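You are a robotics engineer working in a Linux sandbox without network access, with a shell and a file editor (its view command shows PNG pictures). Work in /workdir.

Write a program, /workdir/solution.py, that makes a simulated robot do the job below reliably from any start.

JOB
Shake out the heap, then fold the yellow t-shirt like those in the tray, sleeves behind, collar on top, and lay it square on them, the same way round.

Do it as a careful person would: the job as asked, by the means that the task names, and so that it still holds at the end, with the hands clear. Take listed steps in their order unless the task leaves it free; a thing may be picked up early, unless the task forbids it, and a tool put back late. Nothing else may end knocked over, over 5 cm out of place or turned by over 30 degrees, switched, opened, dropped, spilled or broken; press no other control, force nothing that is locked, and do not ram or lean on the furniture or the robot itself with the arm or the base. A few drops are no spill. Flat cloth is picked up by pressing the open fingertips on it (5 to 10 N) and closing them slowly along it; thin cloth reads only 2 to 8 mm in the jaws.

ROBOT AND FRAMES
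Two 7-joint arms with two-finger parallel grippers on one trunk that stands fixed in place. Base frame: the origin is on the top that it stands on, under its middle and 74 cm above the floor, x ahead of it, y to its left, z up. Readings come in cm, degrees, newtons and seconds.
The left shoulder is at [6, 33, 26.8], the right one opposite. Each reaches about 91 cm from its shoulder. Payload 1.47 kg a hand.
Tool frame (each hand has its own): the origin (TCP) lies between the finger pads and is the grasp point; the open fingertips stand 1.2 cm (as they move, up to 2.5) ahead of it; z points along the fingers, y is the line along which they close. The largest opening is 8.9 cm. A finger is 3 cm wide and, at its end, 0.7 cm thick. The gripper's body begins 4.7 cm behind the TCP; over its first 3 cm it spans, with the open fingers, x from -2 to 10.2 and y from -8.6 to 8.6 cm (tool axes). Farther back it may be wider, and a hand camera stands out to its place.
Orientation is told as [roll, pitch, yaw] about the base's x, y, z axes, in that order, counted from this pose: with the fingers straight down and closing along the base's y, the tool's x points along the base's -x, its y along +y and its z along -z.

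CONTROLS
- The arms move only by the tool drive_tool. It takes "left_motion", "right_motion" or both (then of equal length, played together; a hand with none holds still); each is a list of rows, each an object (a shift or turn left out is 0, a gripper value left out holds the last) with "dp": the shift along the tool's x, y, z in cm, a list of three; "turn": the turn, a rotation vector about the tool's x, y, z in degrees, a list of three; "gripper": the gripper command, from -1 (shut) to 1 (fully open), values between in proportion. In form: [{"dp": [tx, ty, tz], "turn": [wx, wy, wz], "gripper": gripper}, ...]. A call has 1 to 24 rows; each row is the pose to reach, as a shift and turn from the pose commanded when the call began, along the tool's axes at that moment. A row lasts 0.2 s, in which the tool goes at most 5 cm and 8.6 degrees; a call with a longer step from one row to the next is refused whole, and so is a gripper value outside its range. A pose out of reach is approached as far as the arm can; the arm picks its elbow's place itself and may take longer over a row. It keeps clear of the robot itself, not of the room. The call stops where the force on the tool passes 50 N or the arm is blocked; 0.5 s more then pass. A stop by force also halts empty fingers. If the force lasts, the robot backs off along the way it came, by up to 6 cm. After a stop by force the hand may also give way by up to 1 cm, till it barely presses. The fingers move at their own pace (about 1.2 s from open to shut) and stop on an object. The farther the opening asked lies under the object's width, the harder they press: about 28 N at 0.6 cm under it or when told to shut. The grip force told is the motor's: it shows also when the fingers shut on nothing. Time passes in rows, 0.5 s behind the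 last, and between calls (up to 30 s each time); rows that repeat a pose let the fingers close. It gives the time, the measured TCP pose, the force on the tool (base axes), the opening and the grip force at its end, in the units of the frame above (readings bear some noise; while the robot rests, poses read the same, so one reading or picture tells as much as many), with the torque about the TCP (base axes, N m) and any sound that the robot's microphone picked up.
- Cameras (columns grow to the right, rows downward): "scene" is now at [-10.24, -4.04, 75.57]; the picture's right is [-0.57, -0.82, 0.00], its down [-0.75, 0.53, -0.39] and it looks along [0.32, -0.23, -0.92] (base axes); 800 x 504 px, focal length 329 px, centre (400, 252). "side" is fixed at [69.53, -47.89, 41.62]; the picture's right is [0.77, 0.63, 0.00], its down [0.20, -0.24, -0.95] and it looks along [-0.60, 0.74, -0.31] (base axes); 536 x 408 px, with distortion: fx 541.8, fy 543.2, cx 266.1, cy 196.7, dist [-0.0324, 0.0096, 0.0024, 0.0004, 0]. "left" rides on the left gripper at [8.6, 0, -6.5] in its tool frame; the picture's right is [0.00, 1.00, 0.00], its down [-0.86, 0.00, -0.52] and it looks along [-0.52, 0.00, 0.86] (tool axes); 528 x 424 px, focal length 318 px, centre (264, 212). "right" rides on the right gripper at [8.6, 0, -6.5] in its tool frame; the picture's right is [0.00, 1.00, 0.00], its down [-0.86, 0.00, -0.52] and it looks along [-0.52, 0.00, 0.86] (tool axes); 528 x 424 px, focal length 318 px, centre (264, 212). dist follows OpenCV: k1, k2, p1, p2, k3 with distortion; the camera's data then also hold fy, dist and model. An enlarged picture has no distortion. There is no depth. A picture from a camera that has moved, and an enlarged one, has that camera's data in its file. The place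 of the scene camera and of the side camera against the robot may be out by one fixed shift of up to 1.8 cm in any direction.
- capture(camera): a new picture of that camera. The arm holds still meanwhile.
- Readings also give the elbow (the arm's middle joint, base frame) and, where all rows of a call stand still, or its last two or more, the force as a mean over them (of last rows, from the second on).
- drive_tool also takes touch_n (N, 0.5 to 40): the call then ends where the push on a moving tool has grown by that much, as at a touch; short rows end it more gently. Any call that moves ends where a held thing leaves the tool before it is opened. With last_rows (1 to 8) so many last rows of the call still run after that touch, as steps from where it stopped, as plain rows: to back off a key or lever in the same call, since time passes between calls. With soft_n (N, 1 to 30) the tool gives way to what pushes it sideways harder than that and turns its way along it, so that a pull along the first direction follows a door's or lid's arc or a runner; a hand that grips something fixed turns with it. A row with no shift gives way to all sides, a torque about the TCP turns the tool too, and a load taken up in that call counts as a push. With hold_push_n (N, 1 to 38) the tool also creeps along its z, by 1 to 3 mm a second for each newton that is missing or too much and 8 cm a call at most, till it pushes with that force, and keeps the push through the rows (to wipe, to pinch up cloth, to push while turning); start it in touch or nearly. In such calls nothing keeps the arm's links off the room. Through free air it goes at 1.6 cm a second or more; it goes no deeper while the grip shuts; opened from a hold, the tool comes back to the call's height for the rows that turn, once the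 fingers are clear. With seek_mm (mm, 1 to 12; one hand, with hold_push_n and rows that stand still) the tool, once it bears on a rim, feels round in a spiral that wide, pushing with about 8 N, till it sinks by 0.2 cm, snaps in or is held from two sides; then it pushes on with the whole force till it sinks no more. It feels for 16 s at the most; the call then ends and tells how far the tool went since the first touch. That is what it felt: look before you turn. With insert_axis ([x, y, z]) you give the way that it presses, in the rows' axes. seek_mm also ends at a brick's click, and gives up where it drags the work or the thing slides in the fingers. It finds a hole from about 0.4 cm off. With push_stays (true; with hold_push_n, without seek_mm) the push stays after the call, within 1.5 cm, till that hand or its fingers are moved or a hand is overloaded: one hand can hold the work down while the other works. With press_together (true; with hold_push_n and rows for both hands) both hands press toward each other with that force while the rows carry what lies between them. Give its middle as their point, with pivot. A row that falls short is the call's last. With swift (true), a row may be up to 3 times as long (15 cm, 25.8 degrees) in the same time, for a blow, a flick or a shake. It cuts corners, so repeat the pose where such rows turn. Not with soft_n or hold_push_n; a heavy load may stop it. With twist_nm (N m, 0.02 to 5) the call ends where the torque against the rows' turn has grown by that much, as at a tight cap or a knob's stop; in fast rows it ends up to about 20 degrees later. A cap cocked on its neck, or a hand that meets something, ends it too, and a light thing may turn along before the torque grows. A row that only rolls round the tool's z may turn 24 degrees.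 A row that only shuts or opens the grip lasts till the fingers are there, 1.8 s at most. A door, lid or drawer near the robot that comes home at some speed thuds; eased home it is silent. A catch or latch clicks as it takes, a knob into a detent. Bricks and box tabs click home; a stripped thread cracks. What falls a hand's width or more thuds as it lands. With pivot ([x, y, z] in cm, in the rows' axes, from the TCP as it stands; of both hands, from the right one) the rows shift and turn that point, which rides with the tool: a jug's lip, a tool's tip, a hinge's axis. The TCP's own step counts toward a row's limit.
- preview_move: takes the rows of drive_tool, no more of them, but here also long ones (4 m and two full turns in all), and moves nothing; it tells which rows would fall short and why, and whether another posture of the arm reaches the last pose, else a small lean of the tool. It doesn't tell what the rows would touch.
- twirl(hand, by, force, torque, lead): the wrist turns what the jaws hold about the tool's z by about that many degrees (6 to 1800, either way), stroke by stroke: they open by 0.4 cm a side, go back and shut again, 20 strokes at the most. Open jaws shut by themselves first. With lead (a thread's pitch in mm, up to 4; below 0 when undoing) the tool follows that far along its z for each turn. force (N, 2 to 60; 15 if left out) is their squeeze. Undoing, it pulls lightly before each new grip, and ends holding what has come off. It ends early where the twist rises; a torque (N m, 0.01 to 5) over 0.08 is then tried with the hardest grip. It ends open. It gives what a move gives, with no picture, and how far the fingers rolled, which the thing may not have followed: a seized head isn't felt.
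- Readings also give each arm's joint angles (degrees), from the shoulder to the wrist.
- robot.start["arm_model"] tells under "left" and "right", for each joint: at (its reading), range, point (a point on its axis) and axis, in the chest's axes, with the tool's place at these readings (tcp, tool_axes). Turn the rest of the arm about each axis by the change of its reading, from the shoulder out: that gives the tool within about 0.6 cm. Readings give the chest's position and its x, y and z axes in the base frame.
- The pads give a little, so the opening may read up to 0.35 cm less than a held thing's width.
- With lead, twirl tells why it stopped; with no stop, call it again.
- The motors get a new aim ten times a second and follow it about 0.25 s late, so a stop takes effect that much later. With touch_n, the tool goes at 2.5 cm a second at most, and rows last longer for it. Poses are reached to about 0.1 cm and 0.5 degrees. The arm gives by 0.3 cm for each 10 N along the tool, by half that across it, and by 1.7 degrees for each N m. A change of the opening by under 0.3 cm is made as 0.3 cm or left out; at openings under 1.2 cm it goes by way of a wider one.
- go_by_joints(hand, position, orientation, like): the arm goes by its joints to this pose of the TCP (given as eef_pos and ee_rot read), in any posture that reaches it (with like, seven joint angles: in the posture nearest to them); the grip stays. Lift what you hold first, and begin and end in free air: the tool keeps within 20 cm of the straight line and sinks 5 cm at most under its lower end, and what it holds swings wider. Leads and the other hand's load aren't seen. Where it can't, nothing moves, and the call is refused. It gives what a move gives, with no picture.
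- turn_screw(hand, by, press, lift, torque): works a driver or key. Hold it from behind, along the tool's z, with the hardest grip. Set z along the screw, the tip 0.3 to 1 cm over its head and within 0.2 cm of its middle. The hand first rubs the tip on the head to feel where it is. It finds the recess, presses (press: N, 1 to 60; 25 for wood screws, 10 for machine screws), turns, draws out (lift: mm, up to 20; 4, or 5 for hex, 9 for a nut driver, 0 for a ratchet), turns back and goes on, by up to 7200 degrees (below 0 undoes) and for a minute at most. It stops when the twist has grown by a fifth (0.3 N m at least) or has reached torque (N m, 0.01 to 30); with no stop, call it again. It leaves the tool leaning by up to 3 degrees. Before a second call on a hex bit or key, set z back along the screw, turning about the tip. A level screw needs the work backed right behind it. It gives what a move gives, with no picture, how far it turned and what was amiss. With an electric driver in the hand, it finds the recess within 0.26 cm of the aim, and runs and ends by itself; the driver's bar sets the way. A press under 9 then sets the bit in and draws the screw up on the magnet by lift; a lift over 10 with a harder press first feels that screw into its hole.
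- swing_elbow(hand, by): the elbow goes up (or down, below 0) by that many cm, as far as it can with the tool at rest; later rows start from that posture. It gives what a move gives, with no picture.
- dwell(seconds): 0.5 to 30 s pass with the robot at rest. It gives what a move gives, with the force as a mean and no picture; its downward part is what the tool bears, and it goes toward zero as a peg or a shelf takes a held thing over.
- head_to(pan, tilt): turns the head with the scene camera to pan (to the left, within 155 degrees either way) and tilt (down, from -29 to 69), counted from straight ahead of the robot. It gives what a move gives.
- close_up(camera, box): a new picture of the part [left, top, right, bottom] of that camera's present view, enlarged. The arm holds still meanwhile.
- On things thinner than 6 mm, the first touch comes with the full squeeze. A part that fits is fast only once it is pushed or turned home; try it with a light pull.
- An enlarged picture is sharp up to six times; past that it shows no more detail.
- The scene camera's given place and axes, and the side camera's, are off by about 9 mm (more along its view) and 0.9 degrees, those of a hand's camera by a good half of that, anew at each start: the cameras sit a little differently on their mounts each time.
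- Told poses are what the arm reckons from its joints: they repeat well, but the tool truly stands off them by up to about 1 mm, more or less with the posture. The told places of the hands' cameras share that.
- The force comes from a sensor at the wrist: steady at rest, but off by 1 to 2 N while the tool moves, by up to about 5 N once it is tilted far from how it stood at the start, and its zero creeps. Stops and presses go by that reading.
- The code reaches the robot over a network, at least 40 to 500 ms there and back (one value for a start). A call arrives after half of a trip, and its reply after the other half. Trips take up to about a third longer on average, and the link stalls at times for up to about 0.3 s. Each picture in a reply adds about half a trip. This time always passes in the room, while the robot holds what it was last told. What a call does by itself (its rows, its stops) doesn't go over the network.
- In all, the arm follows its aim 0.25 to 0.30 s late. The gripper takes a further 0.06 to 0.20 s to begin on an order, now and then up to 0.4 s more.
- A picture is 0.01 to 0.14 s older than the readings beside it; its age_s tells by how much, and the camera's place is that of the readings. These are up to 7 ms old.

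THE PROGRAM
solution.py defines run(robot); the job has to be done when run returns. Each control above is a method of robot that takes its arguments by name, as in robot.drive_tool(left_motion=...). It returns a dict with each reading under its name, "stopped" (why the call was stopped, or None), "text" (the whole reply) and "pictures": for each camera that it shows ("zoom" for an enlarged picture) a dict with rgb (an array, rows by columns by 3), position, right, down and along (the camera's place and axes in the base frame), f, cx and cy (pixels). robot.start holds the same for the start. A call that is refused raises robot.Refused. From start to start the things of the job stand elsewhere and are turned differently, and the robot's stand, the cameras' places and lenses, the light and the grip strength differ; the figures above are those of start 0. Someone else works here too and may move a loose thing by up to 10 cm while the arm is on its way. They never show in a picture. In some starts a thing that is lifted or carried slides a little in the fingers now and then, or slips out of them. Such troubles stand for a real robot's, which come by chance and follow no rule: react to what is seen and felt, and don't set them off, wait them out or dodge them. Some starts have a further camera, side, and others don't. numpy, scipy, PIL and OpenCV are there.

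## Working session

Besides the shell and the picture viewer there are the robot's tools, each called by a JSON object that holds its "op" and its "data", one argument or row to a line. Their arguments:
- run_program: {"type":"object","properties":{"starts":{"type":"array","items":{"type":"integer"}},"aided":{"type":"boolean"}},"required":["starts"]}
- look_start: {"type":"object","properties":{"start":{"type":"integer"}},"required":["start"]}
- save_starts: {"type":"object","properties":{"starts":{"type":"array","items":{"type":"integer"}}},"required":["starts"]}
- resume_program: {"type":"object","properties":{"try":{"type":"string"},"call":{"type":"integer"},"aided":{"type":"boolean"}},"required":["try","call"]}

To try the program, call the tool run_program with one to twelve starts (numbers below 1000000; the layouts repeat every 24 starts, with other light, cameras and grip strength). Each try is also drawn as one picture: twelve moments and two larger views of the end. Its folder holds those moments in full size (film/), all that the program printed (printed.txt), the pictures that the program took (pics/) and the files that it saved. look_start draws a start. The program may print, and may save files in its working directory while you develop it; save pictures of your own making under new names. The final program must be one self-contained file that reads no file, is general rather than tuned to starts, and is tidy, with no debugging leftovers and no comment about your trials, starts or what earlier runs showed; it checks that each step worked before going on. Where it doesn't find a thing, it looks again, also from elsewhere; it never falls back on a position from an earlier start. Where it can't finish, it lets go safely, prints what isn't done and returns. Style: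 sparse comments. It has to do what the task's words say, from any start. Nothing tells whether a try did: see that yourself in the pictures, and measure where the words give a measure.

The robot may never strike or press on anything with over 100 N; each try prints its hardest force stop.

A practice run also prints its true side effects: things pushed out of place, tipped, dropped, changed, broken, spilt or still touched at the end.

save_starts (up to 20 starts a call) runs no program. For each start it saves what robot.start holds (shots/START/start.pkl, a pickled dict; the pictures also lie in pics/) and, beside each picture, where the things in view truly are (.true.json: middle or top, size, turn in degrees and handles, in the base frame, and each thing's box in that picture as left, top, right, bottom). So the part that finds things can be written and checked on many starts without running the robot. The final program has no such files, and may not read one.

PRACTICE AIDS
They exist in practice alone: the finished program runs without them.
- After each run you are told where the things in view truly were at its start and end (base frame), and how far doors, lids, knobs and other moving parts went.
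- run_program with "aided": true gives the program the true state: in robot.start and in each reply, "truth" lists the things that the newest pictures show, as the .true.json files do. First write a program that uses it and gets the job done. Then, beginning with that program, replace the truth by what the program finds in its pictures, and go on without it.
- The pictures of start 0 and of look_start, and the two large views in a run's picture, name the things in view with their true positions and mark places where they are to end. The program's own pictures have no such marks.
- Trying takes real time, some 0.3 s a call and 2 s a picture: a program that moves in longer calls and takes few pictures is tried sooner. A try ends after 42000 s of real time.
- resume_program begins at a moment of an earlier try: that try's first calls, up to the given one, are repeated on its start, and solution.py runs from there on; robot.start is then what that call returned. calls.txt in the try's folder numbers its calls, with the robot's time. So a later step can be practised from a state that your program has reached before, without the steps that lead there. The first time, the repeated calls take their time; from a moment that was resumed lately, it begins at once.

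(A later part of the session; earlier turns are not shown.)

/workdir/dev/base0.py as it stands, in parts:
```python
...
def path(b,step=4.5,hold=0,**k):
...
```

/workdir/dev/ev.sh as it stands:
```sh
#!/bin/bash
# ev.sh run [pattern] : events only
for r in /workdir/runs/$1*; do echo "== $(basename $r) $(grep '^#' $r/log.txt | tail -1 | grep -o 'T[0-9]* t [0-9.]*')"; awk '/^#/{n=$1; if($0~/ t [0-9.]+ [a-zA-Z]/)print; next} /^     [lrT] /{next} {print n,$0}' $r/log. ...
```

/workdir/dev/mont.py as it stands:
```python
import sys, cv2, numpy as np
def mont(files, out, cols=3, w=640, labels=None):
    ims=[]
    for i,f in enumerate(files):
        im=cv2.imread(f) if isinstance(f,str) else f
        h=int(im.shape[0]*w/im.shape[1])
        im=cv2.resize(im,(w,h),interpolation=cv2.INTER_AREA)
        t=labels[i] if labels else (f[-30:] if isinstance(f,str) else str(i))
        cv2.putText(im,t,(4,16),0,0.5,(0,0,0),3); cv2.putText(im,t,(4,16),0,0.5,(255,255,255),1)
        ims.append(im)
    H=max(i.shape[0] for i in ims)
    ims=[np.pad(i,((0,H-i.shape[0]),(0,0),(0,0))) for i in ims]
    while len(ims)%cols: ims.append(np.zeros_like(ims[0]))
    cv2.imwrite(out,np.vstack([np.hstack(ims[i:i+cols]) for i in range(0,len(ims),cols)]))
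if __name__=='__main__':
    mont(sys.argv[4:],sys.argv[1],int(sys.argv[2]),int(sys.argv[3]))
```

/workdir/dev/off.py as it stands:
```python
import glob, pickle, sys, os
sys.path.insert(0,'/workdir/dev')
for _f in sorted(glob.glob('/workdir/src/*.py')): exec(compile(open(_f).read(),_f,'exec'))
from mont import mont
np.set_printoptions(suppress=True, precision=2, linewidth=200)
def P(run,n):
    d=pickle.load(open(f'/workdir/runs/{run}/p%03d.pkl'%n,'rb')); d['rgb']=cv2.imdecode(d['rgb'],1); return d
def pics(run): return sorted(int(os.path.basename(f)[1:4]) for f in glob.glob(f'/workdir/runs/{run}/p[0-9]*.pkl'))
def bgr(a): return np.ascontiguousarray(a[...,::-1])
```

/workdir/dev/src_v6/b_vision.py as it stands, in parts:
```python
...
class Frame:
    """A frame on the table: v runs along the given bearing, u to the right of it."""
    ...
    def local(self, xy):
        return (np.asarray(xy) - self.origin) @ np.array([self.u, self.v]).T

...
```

View /workdir/view/a.jpg

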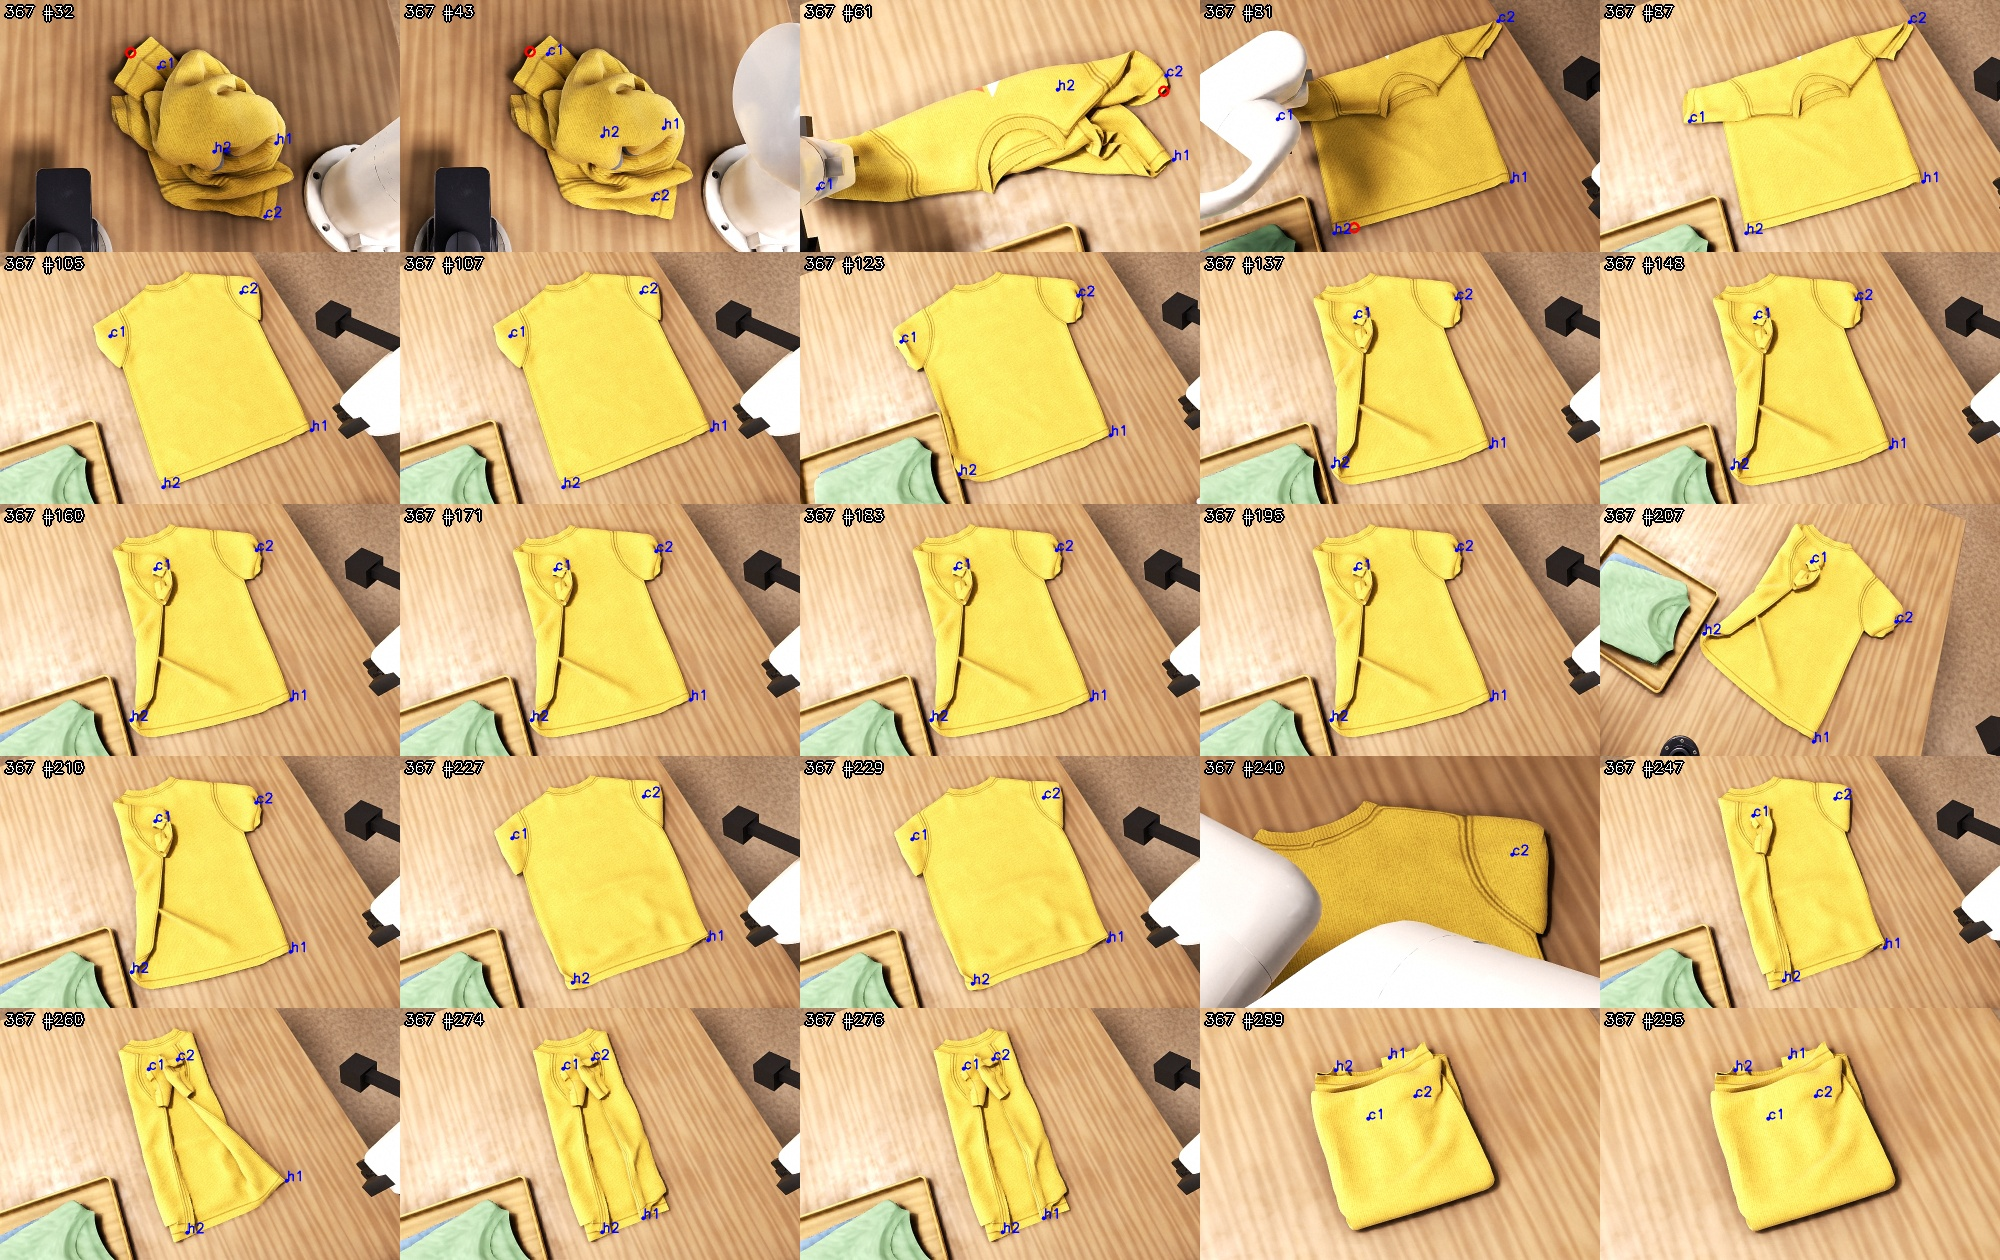

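```bash
cd /workdir; awk '/^#109 /,/^#135 /' runs/040_start367/log.txt | cut -c1-260 | grep -v capture | head -80; python3 - <<'E'
exec(open('/workdir/dev/off.py').read())
for n in pics('040_start367'):
    p=P('040_start367',n); T={t['name'].split()[-2]:t for t in p['truth']}
    if n in (9,25,32,43,107,123,137,148,207,227,328) or 110<n<140: print(n,[(k,T[k]['centre'][:2],T[k].get('yaw')) for k in ('yellow','green','blue','clothes') if k in T])
E
```

```text
#109 drive_tool [8] {'swift': True} T2001 t 146.5  
     l [-52.92, 0.27, 14.23] [4.0, -0.1, 3.5] [0.0, -0.3, -0.1] 3.67 0.1 [146  49   7  58  -2  74 -25]
     r [-24.87, 0.62, 14.12] [4.2, 0.2, -5.8] [0.2, -0.2, 0.1] 4.09 0.0 [135   2  -2 130  -4  45 -38]
#110 go_by_joints [] {'hand': 'left'} T2008 t 148.2  
     l [-52.93, 0.28, 14.21] [4.0, -0.1, 3.5] [-0.1, -0.1, -0.2] 3.67 0.1 [148  49   3  58   2  74 -27]
#112 drive_tool [1] {'swift': True} T2012 t 149.1  
     l [-53.07, -0.03, 7.24] [3.7, 0.4, 3.6] [-0.4, -0.5, 1.7] 3.67 0.1 [150  53   0  64   4  65 -28]
     r [-24.75, 0.59, 6.64] [3.7, 0.1, -5.9] [1.3, 0.0, -0.1] 4.09 0.0 [139  11  -6 134  -3  33 -38]
#114 drive_tool [2] {'touch_n': 12} T2060 t 151.5  
     l [-52.71, 0.21, 2.77] [4.5, -0.2, 4.0] [0.7, 0.2, 3.7] 3.72 0.7 [149  56   1  65   4  61 -28]
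     r [-24.82, 0.47, 3.04] [4.2, 0.0, -5.8] [0.3, 0.0, -0.2] 4.09 0.1 [139  16  -5 134  -4  26 -37]
     T [[[-18.3, 32.9, 0.3], [-21.6, 1.1, 1.3], [-55.2, 3.5, 0.1], [-52.1, 35.7, 0.1]], [-61.9, 21.5, 0.4], 0.94, 2.4]
#115 drive_tool [8] {'hold_push_n': 6} T2137 t 153.7  
     l [-53.02, 1.84, 2.9] [4.3, 0.2, 3.9] [0.4, -1.5, 5.2] 0.25 6.2 [150  54   1  69   3  59 -27]
     r [-24.66, 2.59, 2.68] [4.3, 0.1, -5.7] [-0.4, -1.6, 5.3] 0.2 3.0 [136  19  -5 132  -3  27 -39]
     T [[[-18.3, 32.8, 0.3], [-22.4, 2.8, 1.4], [-55.4, 3.4, 0.1], [-52.1, 35.7, 0.1]], [-61.8, 21.5, 0.4], 0.92, 2.4]
widths [0.25, 0.2]
side -1 ['left', 'right'] [array([-17.9,  31.7]), array([-14.4,   3.5])] 9.311599190239745 9.33281173988657
#116 drive_tool [5] {} T2194 t 155.3  
     l [-55.54, -6.42, 7.06] [-5.9, 6.2, 3.9] [-0.1, 0.0, -0.2] 0.25 5.7 [148  58  -1  57  -2  57 -27]
     r [-27.38, -6.37, 7.29] [-0.1, 0.0, -5.8] [0.2, -0.2, 0.2] 0.08 27.6 [138   7   3 137   0  36 -32]
     T [[[-20.2, 23.1, 0.3], [-26.6, -7.1, 0.8], [-57.6, -6.9, 2.1], [-50.5, 32.5, 0.1]], [-63.6, 13.0, 0.3], 0.93, 5.7]
Trying again: the cloth is not in the fingers.
#117 preview_move [5] {} T2195 t None  every row is in reach
#118 drive_tool [6] {} T2240 t 157.4  
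     l [-55.02, -6.35, 18.04] [-7.6, 16.4, 4.1] [-0.7, -0.2, 0.2] 2.13 0.2 [147  41  -1  72   2  49 -29]
     T [[[-20.2, 23.1, 0.3], [-26.6, -7.1, 0.8], [-57.4, -8.4, 0.4], [-50.5, 32.5, 0.1]], [-63.6, 13.0, 0.4], 0.94, 5.0]
#119 preview_move [5] {} T2242 t None  every row is in reach
#120 drive_tool [6] {} T2267 t 159.2  
     r [-27.37, -6.39, 18.4] [-0.1, 0.1, -5.8] [-0.1, 0.2, 0.4] 1.99 0.1 [136  -5   5 130   1  55 -33]
     T [[[-20.2, 23.1, 0.3], [-26.6, -7.0, 0.4], [-57.4, -8.4, 0.4], [-50.5, 32.5, 0.1]], [-63.6, 13.0, 0.4], 0.94, 3.6]
#121 drive_tool [7] {'swift': True} T2278 t 161.8  
     l [-20.06, 27.08, 33.92] [-0.4, 0.1, 12.8] [0.1, -0.1, -0.3] 2.83 0.0 [151 -42  11 134   7  88  -8]
     r [-20.11, -27.0, 33.97] [0.4, -0.3, -13.0] [-0.1, 0.1, -0.1] 3.08 0.0 [149 -42  12 133   8  89  -9]
STAGE fold_sides
#123 close_up [] {'camera': 'scene', 'box': [188, 178, 580, 424]} T2280 t None  
SEE
fit [-21.7   7.2] 172.66487795651116 0.21660399466902444 0.47595289755203873 [[16.0, 17.6, 21.0, 21.3], [16.0, 16.1, 22.1, 22.2]]
#124 preview_move [17] {} T2282 t None  every row is in reach
take margin 2.971147454749442 {'l': array([ -54.8,   -9.7,    3. , -168. ,   18.1,   -0.2,    3.8]), 'r': array([-27.2,  -8.6,   3.1, 172.7,   0.4,  -6. ,   4.1])}
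#125 drive_tool [12] {'swift': True} T2298 t 165.8  
     l [-54.62, -9.48, 13.8] [-1.1, 17.1, 12.2] [-0.5, -0.3, 0.2] 3.75 0.1 [138  49   8  66   0  50 -24]
     r [-27.26, -8.56, 14.01] [3.7, 0.2, -7.5] [0.3, 0.0, 0.1] 4.12 0.0 [138  -5   6 138  -4  45 -25]
#126 go_by_joints [] {'hand': 'left'} T2301 t 166.8  
     l [-54.63, -9.51, 13.75] [-1.2, 17.1, 12.2] [-0.5, -0.2, 0.1] 3.75 0.1 [143  49   1  65   7  50 -28]
#128 drive_tool [1] {'swift': True} T2306 t 167.8  
     l [-55.01, -9.53, 7.18] [-1.4, 17.6, 12.2] [-0.8, -0.3, 1.8] 3.75 0.1 [144  54   0  68   9  42 -30]
     r [-27.39, -8.43, 6.97] [4.0, 0.2, -7.5] [0.5, -0.5, 7.5] 4.17 0.6 [137   5   8 142  -8  32 -21]
#130 drive_tool [2] {'touch_n': 12} T2361 t 170.3 stopped in row 2 (right hand): the force on the tool changed by as much as was asked; the commanded pose now lies on the row's line, as far along as the tool got 
     l [-54.48, -9.48, 3.07] [3.8, 17.4, 11.7] [-0.5, -0.5, 0.2] 3.75 0.0 [140  59   4  65  11  43 -34]
     r [-27.23, -8.73, 4.17] [6.0, 1.0, -7.0] [-0.9, 0.0, 4.4] 4.48 0.5 [137   8   7 144 -14  25 -16]
     ! stopped in row 2 (right hand): the force on the tool changed by as much as was asked; the commanded pose now lies on the row's line, as far along as the tool got
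     T [[[-20.2, 23.1, 0.3], [-26.8, -7.0, 0.1], [-57.4, -8.5, 0.4], [-50.5, 32.5, 0.1]], [-63.6, 13.0, 0.4], 0.94, 2.6]
#131 drive_tool [8] {'hold_push_n': 6} T2419 t 172.5  
     l [-55.44, -8.02, 3.01] [3.7, 17.5, 11.9] [0.2, -1.5, 5.6] 0.36 10.5 [141  58   4  66  11  42 -33]
     r [-26.65, -6.51, 4.07] [5.9, 0.7, -6.9] [0.3, -0.2, 0.4] 3.11 18.2 [135  10   7 142 -14  25 -19]
     T [[[-20.2, 23.1, 0.3], [-26.8, -7.0, 0.1], [-57.9, -8.7, 0.2], [-50.5, 32.5, 0.1]], [-63.6, 13.1, 0.4], 0.94, 2.6]
widths [0.36, 3.11]
side -1 ['left', 'right'] [array([-19.3,  32. ]), array([-14.1,   3.5])] -0.0 9.33281173988657
#132 drive_tool [10] {} T2527 t 175.1  
     l [-53.32, 11.62, 4.8] [0.3, -0.3, 12.0] [0.0, -0.2, 0.3] 0.36 11.0 [161  43  -2  85   2  52  -9]
     r [-25.5, 4.84, 4.44] [0.4, 0.2, -7.5] [0.1, -0.4, 0.2] 3.11 19.3 [123  21   7 124  -4  35 -40]
     T [[[-20.2, 23.0, 0.3], [-29.9, -5.1, 0.9], [-54.9, 10.2, 1.9], [-50.5, 32.5, 0.1]], [-63.7, 13.2, 0.4], 0.75, 4.2]
#133 preview_move [5] {} T2531 t None  every row is in reach
#134 drive_tool [7] {} T2592 t 177.3  
     l [-52.82, 15.24, 15.86] [-0.1, -0.1, 11.9] [0.1, -0.1, -0.1] 2.27 0.1 [157  32   8  85  -5  64  -2]
     r [-25.42, 8.35, 15.23] [1.0, -8.9, -7.6] [0.1, 0.0, -0.4] 4.96 0.1 [129  18   1 106  -8  62 -38]
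     T [[[-20.2, 23.0, 0.3], [-29.8, -5.3, 0.6], [-55.0, 10.5, 2.4], [-50.5, 32.5, 0.1]], [-63.7, 13.2, 0.4], 0.76, 3.3]
#135 drive_tool [6] {'swift': True} T2602 t 179.3  
9 [('yellow', [14.1, -15.7], None)]
25 [('yellow', [14.1, -15.7], None), ('green', [-28.1, -21.4], -5.0), ('blue', [-28.0, -21.5], -8.0), ('clothes', [-28.5, -21.6], -97.0)]
32 [('yellow', [14.1, -15.7], None), ('green', [-28.1, -21.4], -5.0), ('blue', [-28.0, -21.5], -8.0), ('clothes', [-28.5, -21.6], -97.0)]
43 [('yellow', [14.1, -15.7], None)]
107 [('yellow', [-42.3, 19.3], None), ('green', [-28.1, -21.4], -5.0), ('blue', [-28.0, -21.5], -8.0), ('clothes', [-28.5, -21.6], -97.0)]
111 [('yellow', [-42.3, 19.3], None), ('green', [-28.1, -21.4], -5.0), ('blue', [-28.0, -21.5], -8.0), ('clothes', [-28.5, -21.6], -97.0)]
113 [('yellow', [-42.3, 19.3], None), ('green', [-28.1, -21.4], -5.0), ('blue', [-28.0, -21.5], -8.0), ('clothes', [-28.5, -21.6], -97.0)]
122 [('yellow', [-44.3, 10.2], None), ('green', [-28.1, -21.4], -5.0), ('blue', [-28.0, -21.5], -8.0), ('clothes', [-28.5, -21.6], -97.0)]
123 [('yellow', [-44.3, 10.2], None), ('green', [-28.1, -21.4], -5.0), ('blue', [-28.0, -21.5], -8.0), ('clothes', [-28.5, -21.6], -97.0)]
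127 [('yellow', [-44.3, 10.2], None), ('green', [-28.1, -21.4], -5.0), ('blue', [-28.0, -21.5], -8.0), ('clothes', [-28.5, -21.6], -97.0)]
129 [('yellow', [-44.3, 10.2], None), ('green', [-28.3, -20.9], -5.0), ('blue', [-28.0, -21.5], -8.0), ('clothes', [-28.5, -21.6], -97.0)]
136 [('yellow', [-44.2, 12.9], None), ('green', [-28.2, -19.0], -7.0), ('blue', [-27.9, -21.4], -8.0), ('clothes', [-28.5, -21.6], -97.0)]
137 [('yellow', [-44.2, 12.9], None), ('green', [-28.2, -19.0], -7.0), ('blue', [-27.9, -21.4], -8.0), ('clothes', [-28.5, -21.6], -97.0)]
148 [('yellow', [-44.2, 12.9], None), ('green', [-27.9, -19.9], -2.0), ('blue', [-28.1, -22.6], -5.0), ('clothes', [-28.5, -21.6], -97.0)]
207 [('yellow', [-44.2, 12.8], None), ('green', [-27.6, -21.2], 4.0), ('blue', [-28.0, -22.9], -5.0), ('clothes', [-28.4, -21.6], -97.0)]
227 [('yellow', [-42.8, 18.8], None), ('green', [-27.6, -21.2], 4.0), ('blue', [-28.0, -22.9], -5.0), ('clothes', [-28.4, -21.6], -97.0)]
328 [('yellow', [-27.6, -23.9], None), ('green', [-27.6, -21.2], 4.0), ('blue', [-28.1, -22.9], -5.0), ('clothes', [-28.4, -21.6], -97.0)]
```

```bash
cd /workdir && dev/ev.sh 040_start375 . 200 | awk '/#135/{f=1} f' | grep -v "changed by as much" | head -120; dev/ev.sh 040_start376 . 200 | sed -n '/#11[0-9] /,/#16[0-9] /p' | head -40
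```

```text
#112 widths [0.32, 0.23]
#112 side -1 ['right', 'left'] [([-18.2, 31.7]), ([-14.2, 3.5])] 8.57 9.30
#115 SEE
#115 drawn [-9. -0.2] -2.76
#120 STAGE fold_sides
#122 SEE
#122 fit [-25.7 10.7] 181.17 0.25 0.80 [[8.8, 9.0, 9.0, 9.0], [16.0, 15.9, 19.8, 20.8]]
#123 take margin 2.64 {'l': ([ -59.5, 30.9, 3.1, -190.1, 0.7, 3.9, 3.8])}
#129 Trying again: the cloth is not in the fingers.
#132 STAGE fold_sides
#134 SEE
#134 fit [-25.7 10.6] 181.05 0.23 0.62 [[8.7, 9.0, 9.0, 9.1], [16.0, 15.9, 19.2, 20.0]]
#135 take margin 2.21 {'l': ([-58.9, 29.7, 3.1, -9.7, 10.9, -4.7, 3.8])}
#142 widths [0.23]
#142 side 1 ['left'] [([18. , 33.6]), ([14.1, 3.5])] 0 9.30
#146 STAGE fold_sides
#148 SEE
#148 fit [-25.7 11.3] 181.38 0.21 0.40 [[9.3, 9.5, 9.5, 9.5], [10.8, 10.0, 9.2, 9.0]]
#149 take margin 4.72 {'l': ([ -29.8, 22.5, 2.9, -173.1, -0.5, 4. , 5.1])}
#155 widths [0.41]
#155 corner 1 10.83 1.17 ['left']
#159 STAGE fold_sides
#161 SEE
```

```bash
cd /workdir && dev/ev.sh 040_start375 . 200 | grep -v "changed by as much" | tail -n +48 | head -100; grep -hE '^     [lr] ' runs/03[059]*/log.txt runs/040*/log.txt | sed 's/\[[^]]*\]//g' | awk '$2<0.17{print $2}' | sort | uniq -c
```

```text
#125 fit [-24.3 7.5] 179.42 0.17 0.58 [[8.7, 9.1, 9.4, 9.6], [15.8, 16.0, 20.8, 20.8]]
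#126 take margin 5.57 {'l': ([ -55.2, 29. , 3.1, -184.1, 0.3, 4. , 3.8])}
#132 widths [0.34]
#132 side 1 ['left'] [([19.2, 31.2]), ([13.8, 3.5])] 0 9.42
#136 STAGE fold_sides
#138 SEE
#138 fit [-24.3 7.7] 180.20 0.15 0.51 [[8.8, 9.0, 9.2, 9.2], [11.8, 10.5, 9.6, 9.5]]
#139 take margin 4.54 {'l': ([ -28.1, 19.8, 2.9, -169.2, -0.7, 3.9, 5.1])}
#145 widths [0.34]
#145 corner 1 11.76 1.22 ['left']
#150 STAGE fold_sides
#152 SEE
#152 fit [-24.3 7.4] 179.73 0.18 0.55 [[8.6, 8.9, 9.2, 9.2], [8.9, 9.8, 9.6, 9.7]]
#152 STAGE fold_in_half
#154 SEE
#154 packet [-45.9 7.8] 180.03 [18.7 43.5] 0.94 0.21
#154 fit [-24.1 7.4] 179.67 0.29 0.69 [[8.5, 8.9, 9.1, 9.2], [8.7, 9.6, 9.5, 9.5]]
#155 take margin 3.91 {'r': ([-24.4, 1. , 3. , 269.7, -0.6, -9.1, 4.8]), 'l': ([ -24. , 13.3, 3. , -270.3, 8. , -6.4, 4.8])}
#161 widths [0.49, 0.46]
#165 STAGE fold_in_half
#167 SEE
#167 packet [-58.9 7.8] 183.90 [19.2 22.5] 0.90 0.23
#167 STAGE stack
#170 pile [-28.5 -22.9] 89.63 [19.1 22.9]
#173 SEE
#173 packet [-59. 7.7] 183.86 [19.1 22.5] 0.90 0.23
#174 take margin 1.94 {'r': ([-47.8, 0.4, 2.7, 93.9, 9.9, -27.3, 6.2]), 'l': ([ -48.8, 15.6, 2.9, -266.1, 8. , 0.5, 6.2])}
#181 widths [0.76, 0.8]
#181 stack end [([-21.4, -30.4, 8.9, 179.6, 0. , 0. , 0. ]), ([ -36.5, -28.9, 8.3, -180.4, -21. , 36.4, 0. ])]
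#186 STAGE pat_down
#203 STAGE inspect
#206 SEE
#206 edges [ 1.4 -0.3 1.1 0.5] 5.78 [21.3 22.4] 0.83
#206 packet [-28.4 -22.6] 95.41 [21.3 22.4] 0.83 1.64
#206 Starting over: the shirt does not lie square on the pile.
#206 STAGE clear_pile
#208 SEE
#209 take margin 1.08 {'r': ([-28.5, -21.6, 8. , 179.6, 0. , 0. , 5.7])}
#213 widths [0.76]
#218 STAGE clear_pile
#220 SEE
#220 STAGE shake_out
#223 SEE
#223 hem None False
#223 cuff left 0.48 (([-53.3, -5.9]), ([0.3, 0.9]))
#223 cuff right 0.62 (([-54.6, -5.4]), ([0.3, 1. ]))
#223 cuff right 0.62 (([-54.6, -5.4]), ([0.3, 1. ]))
#224 take margin 1.08 {'r': ([-54.5, -5.2, 3.1, 163. , 1.2, 3.8, 4.3])}
#231 widths [0.46]
#235 SEE
#235 cuff left 0.29 (([-43.3, 2.4]), ([0.7, 0.8]))
#236 take margin 7.25 {'l': ([ -43.2, 2.5, 3.1, -220.9, 2.6, 3. , 4.3])}
#243 widths [0.3]
#247 span 42.22
#255 SEE
#255 cuff left 0.61 (([-37.4, 20.1]), ([ 0.8, -0.6]))
#256 take margin 5.65 {'l': ([ -37.3, 20. , 3.1, -128.5, 3.1, -2.5, 4.3])}
#262 widths [0.3]
#266 span 39.87
#274 SEE
#274 cuff left 0.59 (([-37.8, 27.4]), ([0.5, 0.9]))
#277 STAGE shake_out
#279 SEE
#279 hem None False
#279 cuff left 0.65 (([-38.2, 27.6]), ([0.5, 0.8]))
#279 cuff right 0.53 (([-40.4, 4.4]), ([-0.2, -1. ]))
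#279 cuff right 0.53 (([-40.4, 4.4]), ([-0.2, -1. ]))
#280 take margin 1.08 {'r': ([-40.4, 4.2, 3.1, 168.8, -0.8, -3.9, 4.3])}
#287 widths [0.3]
#291 SEE
#291 cuff left 0.43 (([-46.4, 4.7]), ([-0.4, 0.9]))
#292 take margin 8.72 {'l': ([ -46.5, 4.9, 3.1, -153.7, -1.8, 3.6, 4.3])}
#299 widths [0.27]
#303 span 49.45
#311 SEE
#311 cuff left 0.77 (([-34.2, 26.9]), ([-0., 1.]))
#312 take margin 5.56 {'l': ([ -34.3, 27.1, 3.1, -178.3, -0.1, 4. , 4.3])}
#318 widths [0.3]
#322 span 46.33
#330 SEE
#330 cuff left 0.28 (([-34. , 5.1]), ([ 1. , -0.1]))
#333 STAGE shake_out
#335 SEE
#335 hem [[-34.10, 1.50], [-34.34, 32.62]] False
#336 take margin 2.53 {'r': ([-34. , 3.9, 3.1, 90.4, 4. , 0. , 4.3]), 'l': ([ -34. , 29.8, 3. , -269.6, 4.1, -9. , 4.3])}
#343 widths [0.3, 0.27]
#351 STAGE shake_out
#353 SEE
#353 flat [-23.7 16.4] 180.30 0.17 0.70 [19.39, 19.83] False
#353 STAGE fold_sides
#355 SEE
#355 fit [-23.8 16.5] 180.51 0.16 0.47 [[15.7, 15.9, 19.0, 19.3], [15.7, 15.9, 19.6, 19.9]]
#356 take margin 2.47 {'r': ([-54.9, -3.2, 3.1, 189. , 0.6, -4. , 3.8]), 'l': ([-27.1, 0.4, 3.1, 0.5, 0. , -4. , 4.1])}
#364 widths [0.3, 0.27]
#364 side -1 ['right', 'left'] [([-17.3, 31.6]), ([-13.8, 3.5])] 8.95 9.42
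#367 SEE
#367 drawn [-9.1 1.2] 0.15
#372 TIME
#373 END [('yellow t-shirt', [-47.8, 10.0, 0.6], [[-24.9, 23.0, 0.6], [-60.5, 27.6, 0.7], [-66.7, -1.7, 0.5], [-25.1, -1.1, 1.1]], 3.2), ('folded green t-shirt', [-28.6, -23.0, 3.6], None, None)]
    279 0.0
      1 0.03
      1 0.08
     22 0.15
     42 0.16
```

```bash
cd /workdir && cat dev/se.py | head -30; T=1 python3 dev/se.py 5 400 040_start375:6:30
```

```text
# se.py cols width run:idx,idx ... : the SEE pictures (by order) with chosen grips and true corners
exec(open('/workdir/dev/off.py').read())
import re
def sees(r):
    L=[]
    for l in open(f'/workdir/runs/{r}/log.txt'):
        if l[0]=='#': n=int(l.split()[0][1:])
        if l.startswith('SEE'): L.append([n,None])
        if l.startswith('cuff '): L[-1][1]=[float(x) for x in re.findall(r'-?\d+\.?\d*',l.split('array')[1])]
    return L
if __name__=='__main__':
  ims=[];lab=[]
  for a in sys.argv[3:]:
    rr,ix=a.split(':',1)
    for r in ([rr] if '_' in rr else sorted((os.path.basename(x) for x in glob.glob(f'/workdir/runs/{rr}_*')),key=lambda x:int(x[9:]))):
        L=sees(r)
        for n,g in (eval(f'L[{ix}]') if ':' in ix else [L[int(i)] for i in ix.split(',') if int(i)<len(L)]):
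            p=P(r,n); v=View(p,*p['fix']); im=bgr(p['rgb']); px=lambda q:tuple(int(x) for x in v.project(q))
            if g: cv2.circle(im,px(lifted(g,.6)),9,(0,0,255),3)
            for t in p['truth'] or []:
                if 'yellow' in t['name'] and os.environ.get('T'):
                    for q,c in zip(t['own_corners'],('h1','h2','c1','c2')): cv2.circle(im,px(q),4,(255,0,0),-1); cv2.putText(im,c,px(q),0,.9,(255,0,0),2)
            ims.append(im); lab.append(f'{r[9:]} #{n}')
  mont(ims,'/workdir/view/a.jpg',int(sys.argv[1]),int(sys.argv[2]),lab); print(len(ims))
23
```

View /workdir/view/a.jpg

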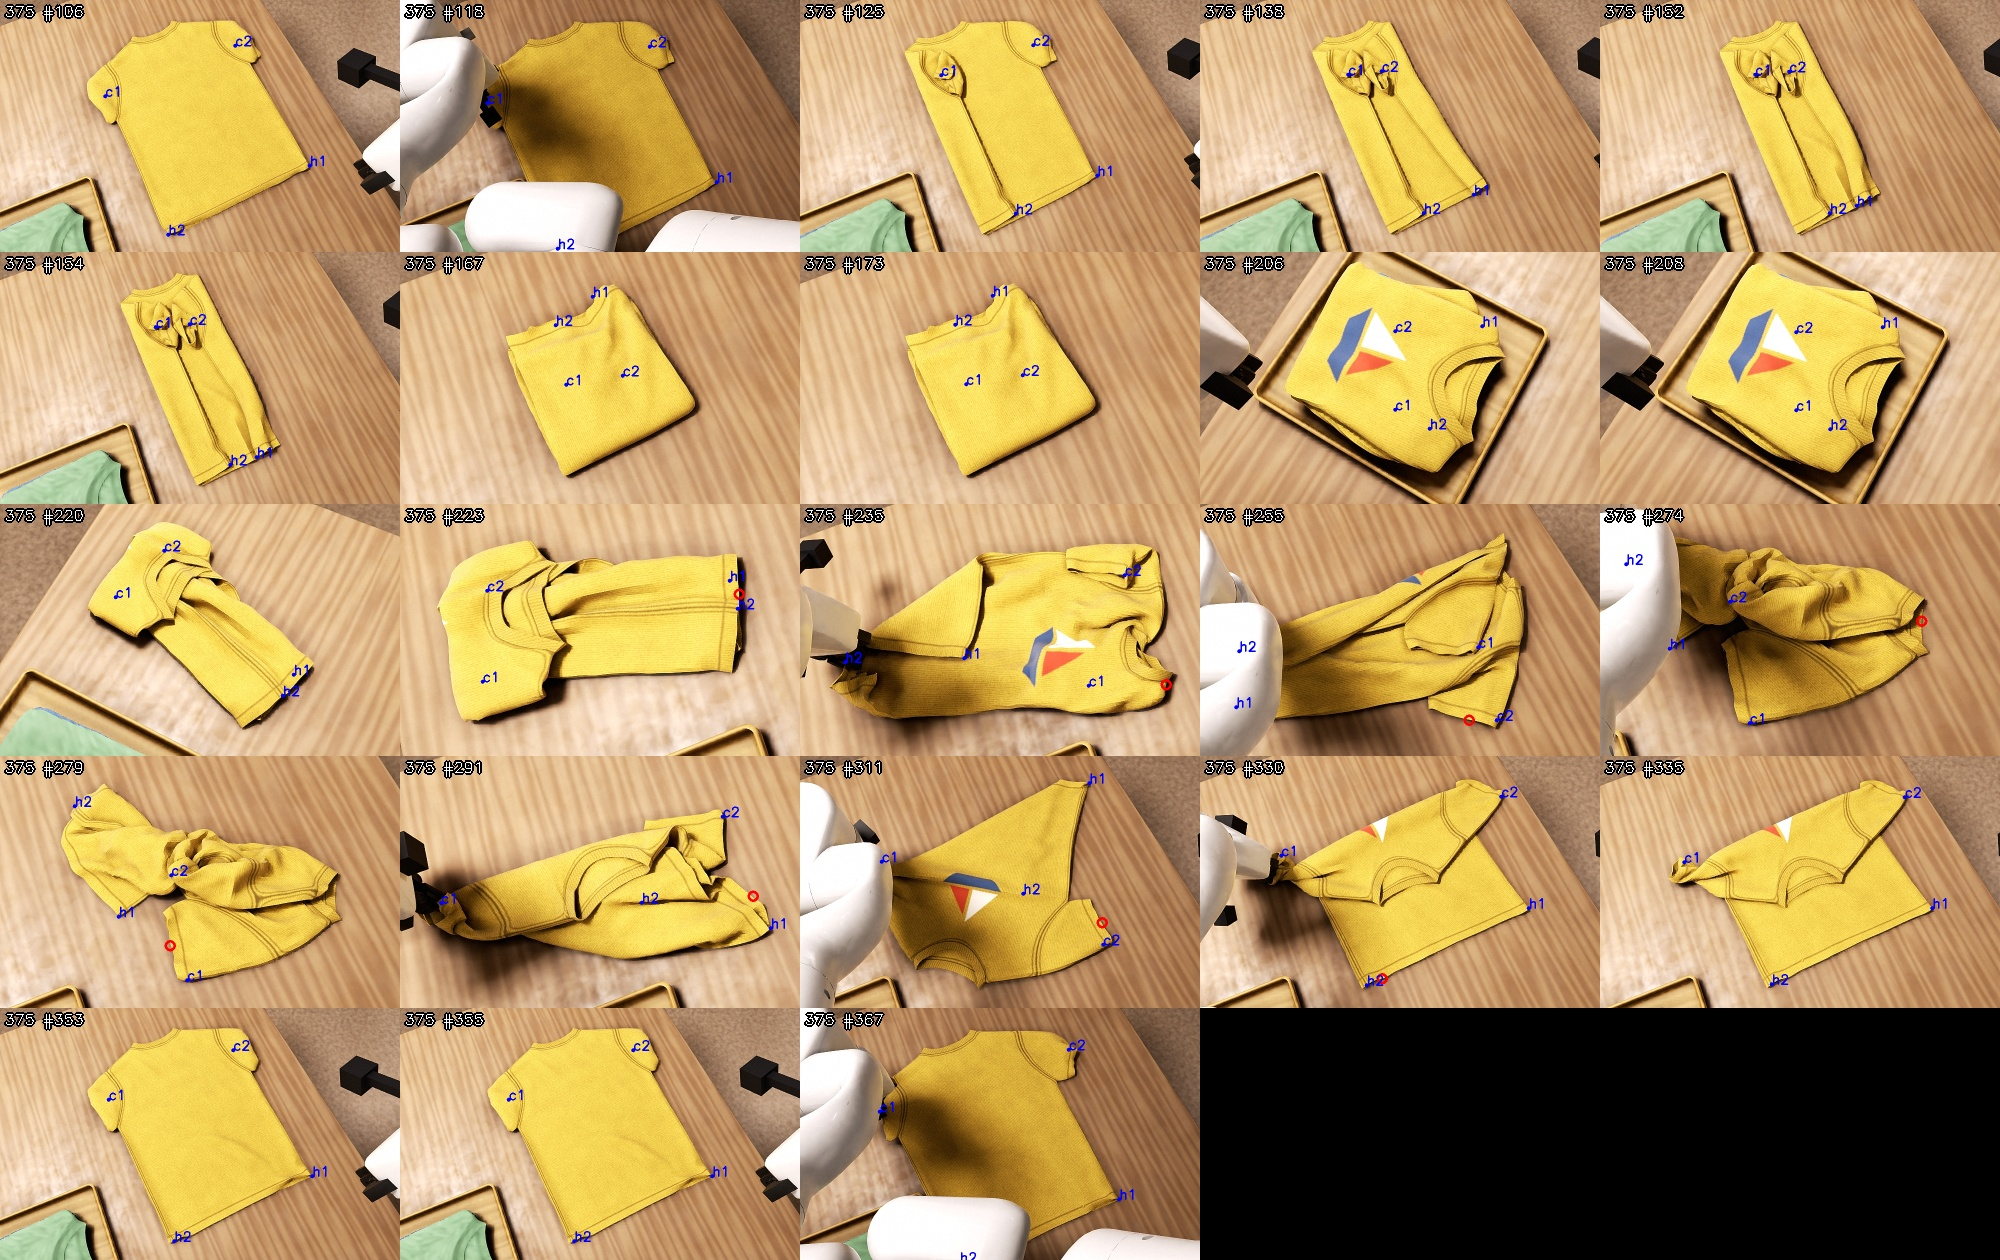

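```bash
cd /workdir
cat > dev/hc.py <<'E'
exec(open('/workdir/dev/off.py').read())
import re
np.set_printoptions(precision=1,suppress=True)
def own(r,n,F):
    y=[t for t in P(r,n)['truth'] if 'yellow' in t['name']][0]; c=F.local(np.array(y['own_corners'])[:2,:2]); return '(%5.1f %5.1f)(%5.1f %5.1f)'%tuple(c.ravel())
for pre in sys.argv[1:]:
  for d in sorted(glob.glob('/workdir/runs/'+pre+'*'),key=lambda x:int(x.split('start')[1])):
    r=os.path.basename(d); W=[]; cor=''
    for l in open(d+'/log.txt'):
        if l[0]=='#': n=int(l.split()[0][1:]); continue
        f=[float(x) for x in re.findall(r'-?\d+\.?\d*',l)]
        if l.startswith('pile '): pile=Frame(f[:2],f[2])
        if l.startswith('corner'): cor='C'
        if l.startswith('widths'): W.append(f)
        if l.startswith('fit '): strip=(n,Frame(f[:2],f[2]),f[5:])
        if l.startswith('packet ') and f[4]<30: last=(n,Frame(f[:2],f[2]))
        if l.startswith('edges'):
            print(r[9:],cor.ljust(1),'ext',np.array(strip[2])[[4,0]],'strip',own(r,*strip[:2]),'pack',own(r,*last),'pile',own(r,n,pile),'w',W[-2],W[-1],'width',f[5]); break
E
python3 dev/hc.py 035 039 040
```

```text
289 C ext [8.3 7.7] strip (  4.6   1.4)( -0.6   1.8) pack (  2.6  10.1)( -1.4   9.5) pile ( -3.9   5.3)(  3.6   7.9) w [0.48, 0.45] [0.84, 0.76] width 18.0
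290 C ext [7.4 8.3] strip (  3.3   0.8)( -2.0   1.0) pack (  3.2  10.5)( -2.2   9.5) pile ( -5.8   6.7)(  2.7   5.7) w [0.43, 0.53] [0.71, 0.87] width 18.7
292   ext [10.7  8.4] strip ( 10.7   3.7)( -1.6   0.7) pack (  8.2   9.5)( -2.8   9.2) pile ( -5.6   6.8)(  5.1   6.0) w [0.28, 0.41] [0.71, 0.64] width 19.4
293 C ext [7.6 8.1] strip (  3.2   1.1)( -0.9   1.2) pack (  2.2  10.6)( -0.8  10.0) pile ( -3.3   7.4)(  4.3   8.4) w [0.44, 0.4] [0.81, 0.68] width 18.5
295 C ext [9.2 8.2] strip (  4.2   0.8)( -1.5   1.3) pack (  4.5  11.0)( -5.0  10.1) pile ( -6.2   8.0)(  6.5   6.6) w [0.47, 0.51] [0.66, 0.74] width 19.5
298 C ext [8.3 8.4] strip (  2.6   1.0)( -1.0   1.5) pack (  1.7   9.9)( -1.6   9.5) pile ( -4.2   5.4)(  2.4   6.0) w [0.53, 0.55] [0.73, 0.84] width 18.7
299 C ext [8.7 8.4] strip (  2.8   1.0)( -1.6   1.1) pack (  1.9  10.1)( -1.2   9.8) pile ( -4.2   6.1)(  4.0   6.1) w [0.44, 0.56] [0.8, 0.84] width 18.5
301 C ext [8.5 8.7] strip (  4.1   0.8)( -1.6   1.6) pack (  2.9  10.5)( -1.8   9.6) pile ( -6.0   6.8)(  3.0   6.1) w [0.44, 0.44] [0.84, 0.8] width 19.1
302 C ext [8.3 8.5] strip (  3.7   1.0)( -1.4   1.0) pack (  3.4  10.4)( -1.5   9.7) pile ( -3.8   6.2)(  4.7   6.3) w [0.41, 0.64] [0.81, 0.84] width 19.0
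305 C ext [8.  7.9] strip (  4.0   1.6)( -0.6   0.8) pack (  1.8   9.9)( -1.8  10.0) pile ( -3.7   4.6)(  4.5   5.9) w [0.38, 0.38] [0.7, 0.83] width 18.3
307 C ext [7. 8.] strip (  1.5   1.4)( -0.6   1.2) pack (  0.9   9.5)(  0.2   9.8) pile ( -1.5   6.7)(  1.3   7.2) w [0.48, 0.65] [0.77, 0.79] width 16.8
309 C ext [6.5 8.2] strip (  1.7   1.5)( -1.4   1.6) pack (  1.9   9.7)( -1.3   9.7) pile ( -3.3   4.9)(  4.2   5.1) w [0.48, 0.6] [0.87, 0.87] width 18.3
336   ext [10.6  9.5] strip (  8.7   0.1)( -2.6   1.5) pack (  7.9  10.0)( -3.4   9.2) pile (-10.3   5.8)(  3.5   7.2) w [0.54, 0.37] [0.85, 0.85] width 21.1
342   ext [10.8  8.7] strip (  9.7   0.6)( -1.8   0.5) pack (  7.0   8.5)( -1.8   9.9) pile ( -8.5   6.0)(  3.1   7.0) w [0.29, 0.55] [0.76, 0.76] width 19.0
344 C ext [8.4 8.3] strip (  3.7   0.3)( -1.8   1.4) pack (  4.4  11.1)( -2.9   8.5) pile ( -7.0   6.1)(  4.6   6.5) w [0.44, 0.53] [0.76, 0.81] width 18.9
345   ext [8.3 9. ] strip (  1.5   1.0)( -2.4   2.1) pack (  2.4   9.7)( -4.1   9.4) pile ( -5.1   5.7)(  6.5   4.7) w [0.41, 0.37] [0.81, 0.78] width 20.2
348   ext [10.8  8.7] strip (  7.9   0.1)( -1.6   0.8) pack (  6.2  10.8)( -2.9   9.4) pile ( -7.9   4.8)(  4.5   6.2) w [0.33, 0.55] [0.78, 0.7] width 19.4
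351   ext [10.6  8.9] strip (  8.9   0.4)( -2.1   0.7) pack (  7.2   9.8)( -2.0   8.8) pile (-10.9   4.3)(  4.6   5.8) w [0.4, 0.43] [0.81, 0.81] width 21.2
354   ext [9.8 8.7] strip (  3.9   1.4)( -3.0   1.5) pack (  3.0   9.8)( -4.2  10.2) pile ( -5.0   6.1)(  5.4   4.7) w [0.29, 0.43] [0.72, 0.79] width 21.1
358   ext [8.9 8.8] strip (  2.0   1.1)( -1.8   1.2) pack (  3.8   8.3)( -2.1   9.1) pile ( -5.7   4.9)(  3.7   4.6) w [0.29, 0.23] [0.75, 0.81] width 19.3
359 C ext [9.3 8.3] strip (  3.9   0.6)( -1.3   0.5) pack (  3.5   9.7)( -2.4  10.1) pile ( -7.1   7.2)(  2.6   8.3) w [0.33, 0.35] [0.75, 0.75] width 19.0
360 C ext [9.  7.4] strip (  3.4   0.9)(  0.3   1.5) pack (  3.3   9.3)( -2.1   8.7) pile ( -4.9   5.5)(  2.7   6.3) w [0.38, 0.45] [0.8, 0.84] width 18.2
363   ext [8.9 8.8] strip (  2.3   1.1)( -2.8   2.2) pack (  2.4  10.1)( -2.7   9.0) pile ( -4.6   6.1)(  5.1   6.2) w [0.4, 0.53] [0.79, 0.79] width 18.3
366 C ext [8.7 8.6] strip (  3.3   1.0)( -1.7   1.8) pack (  2.7   9.7)( -1.6   9.2) pile ( -8.6   5.4)(  3.5   5.3) w [0.28, 0.53] [0.68, 0.78] width 19.4
367 C ext [9.2 8.6] strip (  3.0   0.7)( -4.9   0.8) pack (  2.3  10.3)( -4.9  10.1) pile ( -4.6   6.0)(  7.4   6.0) w [0.25, 0.25] [0.76, 0.84] width 18.4
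371 C ext [7.7 7.6] strip (  3.8   0.2)( -0.1   1.4) pack (  4.6  10.2)( -0.4   9.0) pile ( -5.0   5.7)(  3.6   6.2) w [0.32, 0.48] [0.76, 0.84] width 18.7
375 C ext [8.7 8.5] strip (  3.7   0.4)( -1.4   1.2) pack (  5.0  10.7)( -1.4   9.1) pile ( -8.2   6.9)(  5.4   7.1) w [0.49, 0.46] [0.76, 0.8] width 21.3
376 C ext [8.  8.1] strip (  3.4   0.6)( -0.7   0.7) pack (  4.3   9.3)( -5.4  11.4) pile ( -6.2   4.9)(  8.9   9.3) w [0.35, 0.61] [0.67, 0.81] width 20.2
378   ext [9.  8.7] strip (  2.6   0.4)( -3.1   1.2) pack (  3.2   9.8)( -2.9   9.3) pile ( -3.9   5.2)(  5.0   4.6) w [0.49, 0.49] [0.81, 0.76] width 18.7
379 C ext [8.8 8.2] strip (  3.6   0.7)( -0.9   1.2) pack (  2.6   9.6)( -0.9   9.4) pile ( -7.8   5.8)(  4.7   6.8) w [0.33, 0.4] [0.73, 0.79] width 20.4
380   ext [8.2 8.9] strip (  2.5   1.1)( -2.5   1.4) pack (  3.2   9.3)( -1.4   8.7) pile ( -4.6   5.0)(  2.8   6.5) w [0.29, 0.47] [0.83, 0.83] width 17.8
381 C ext [7.8 7.9] strip (  2.3   0.5)( -0.9   1.0) pack (  2.0  10.1)( -2.1   9.7) pile ( -6.0   6.6)(  2.0   7.2) w [0.46, 0.57] [0.76, 0.76] width 18.4
387   ext [8.6 9. ] strip (  1.9   1.0)( -2.7   1.3) pack (  2.8   9.0)( -2.8   9.3) pile ( -3.8   6.4)(  4.5   6.5) w [0.48, 0.4] [0.84, 0.76] width 19.9
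```

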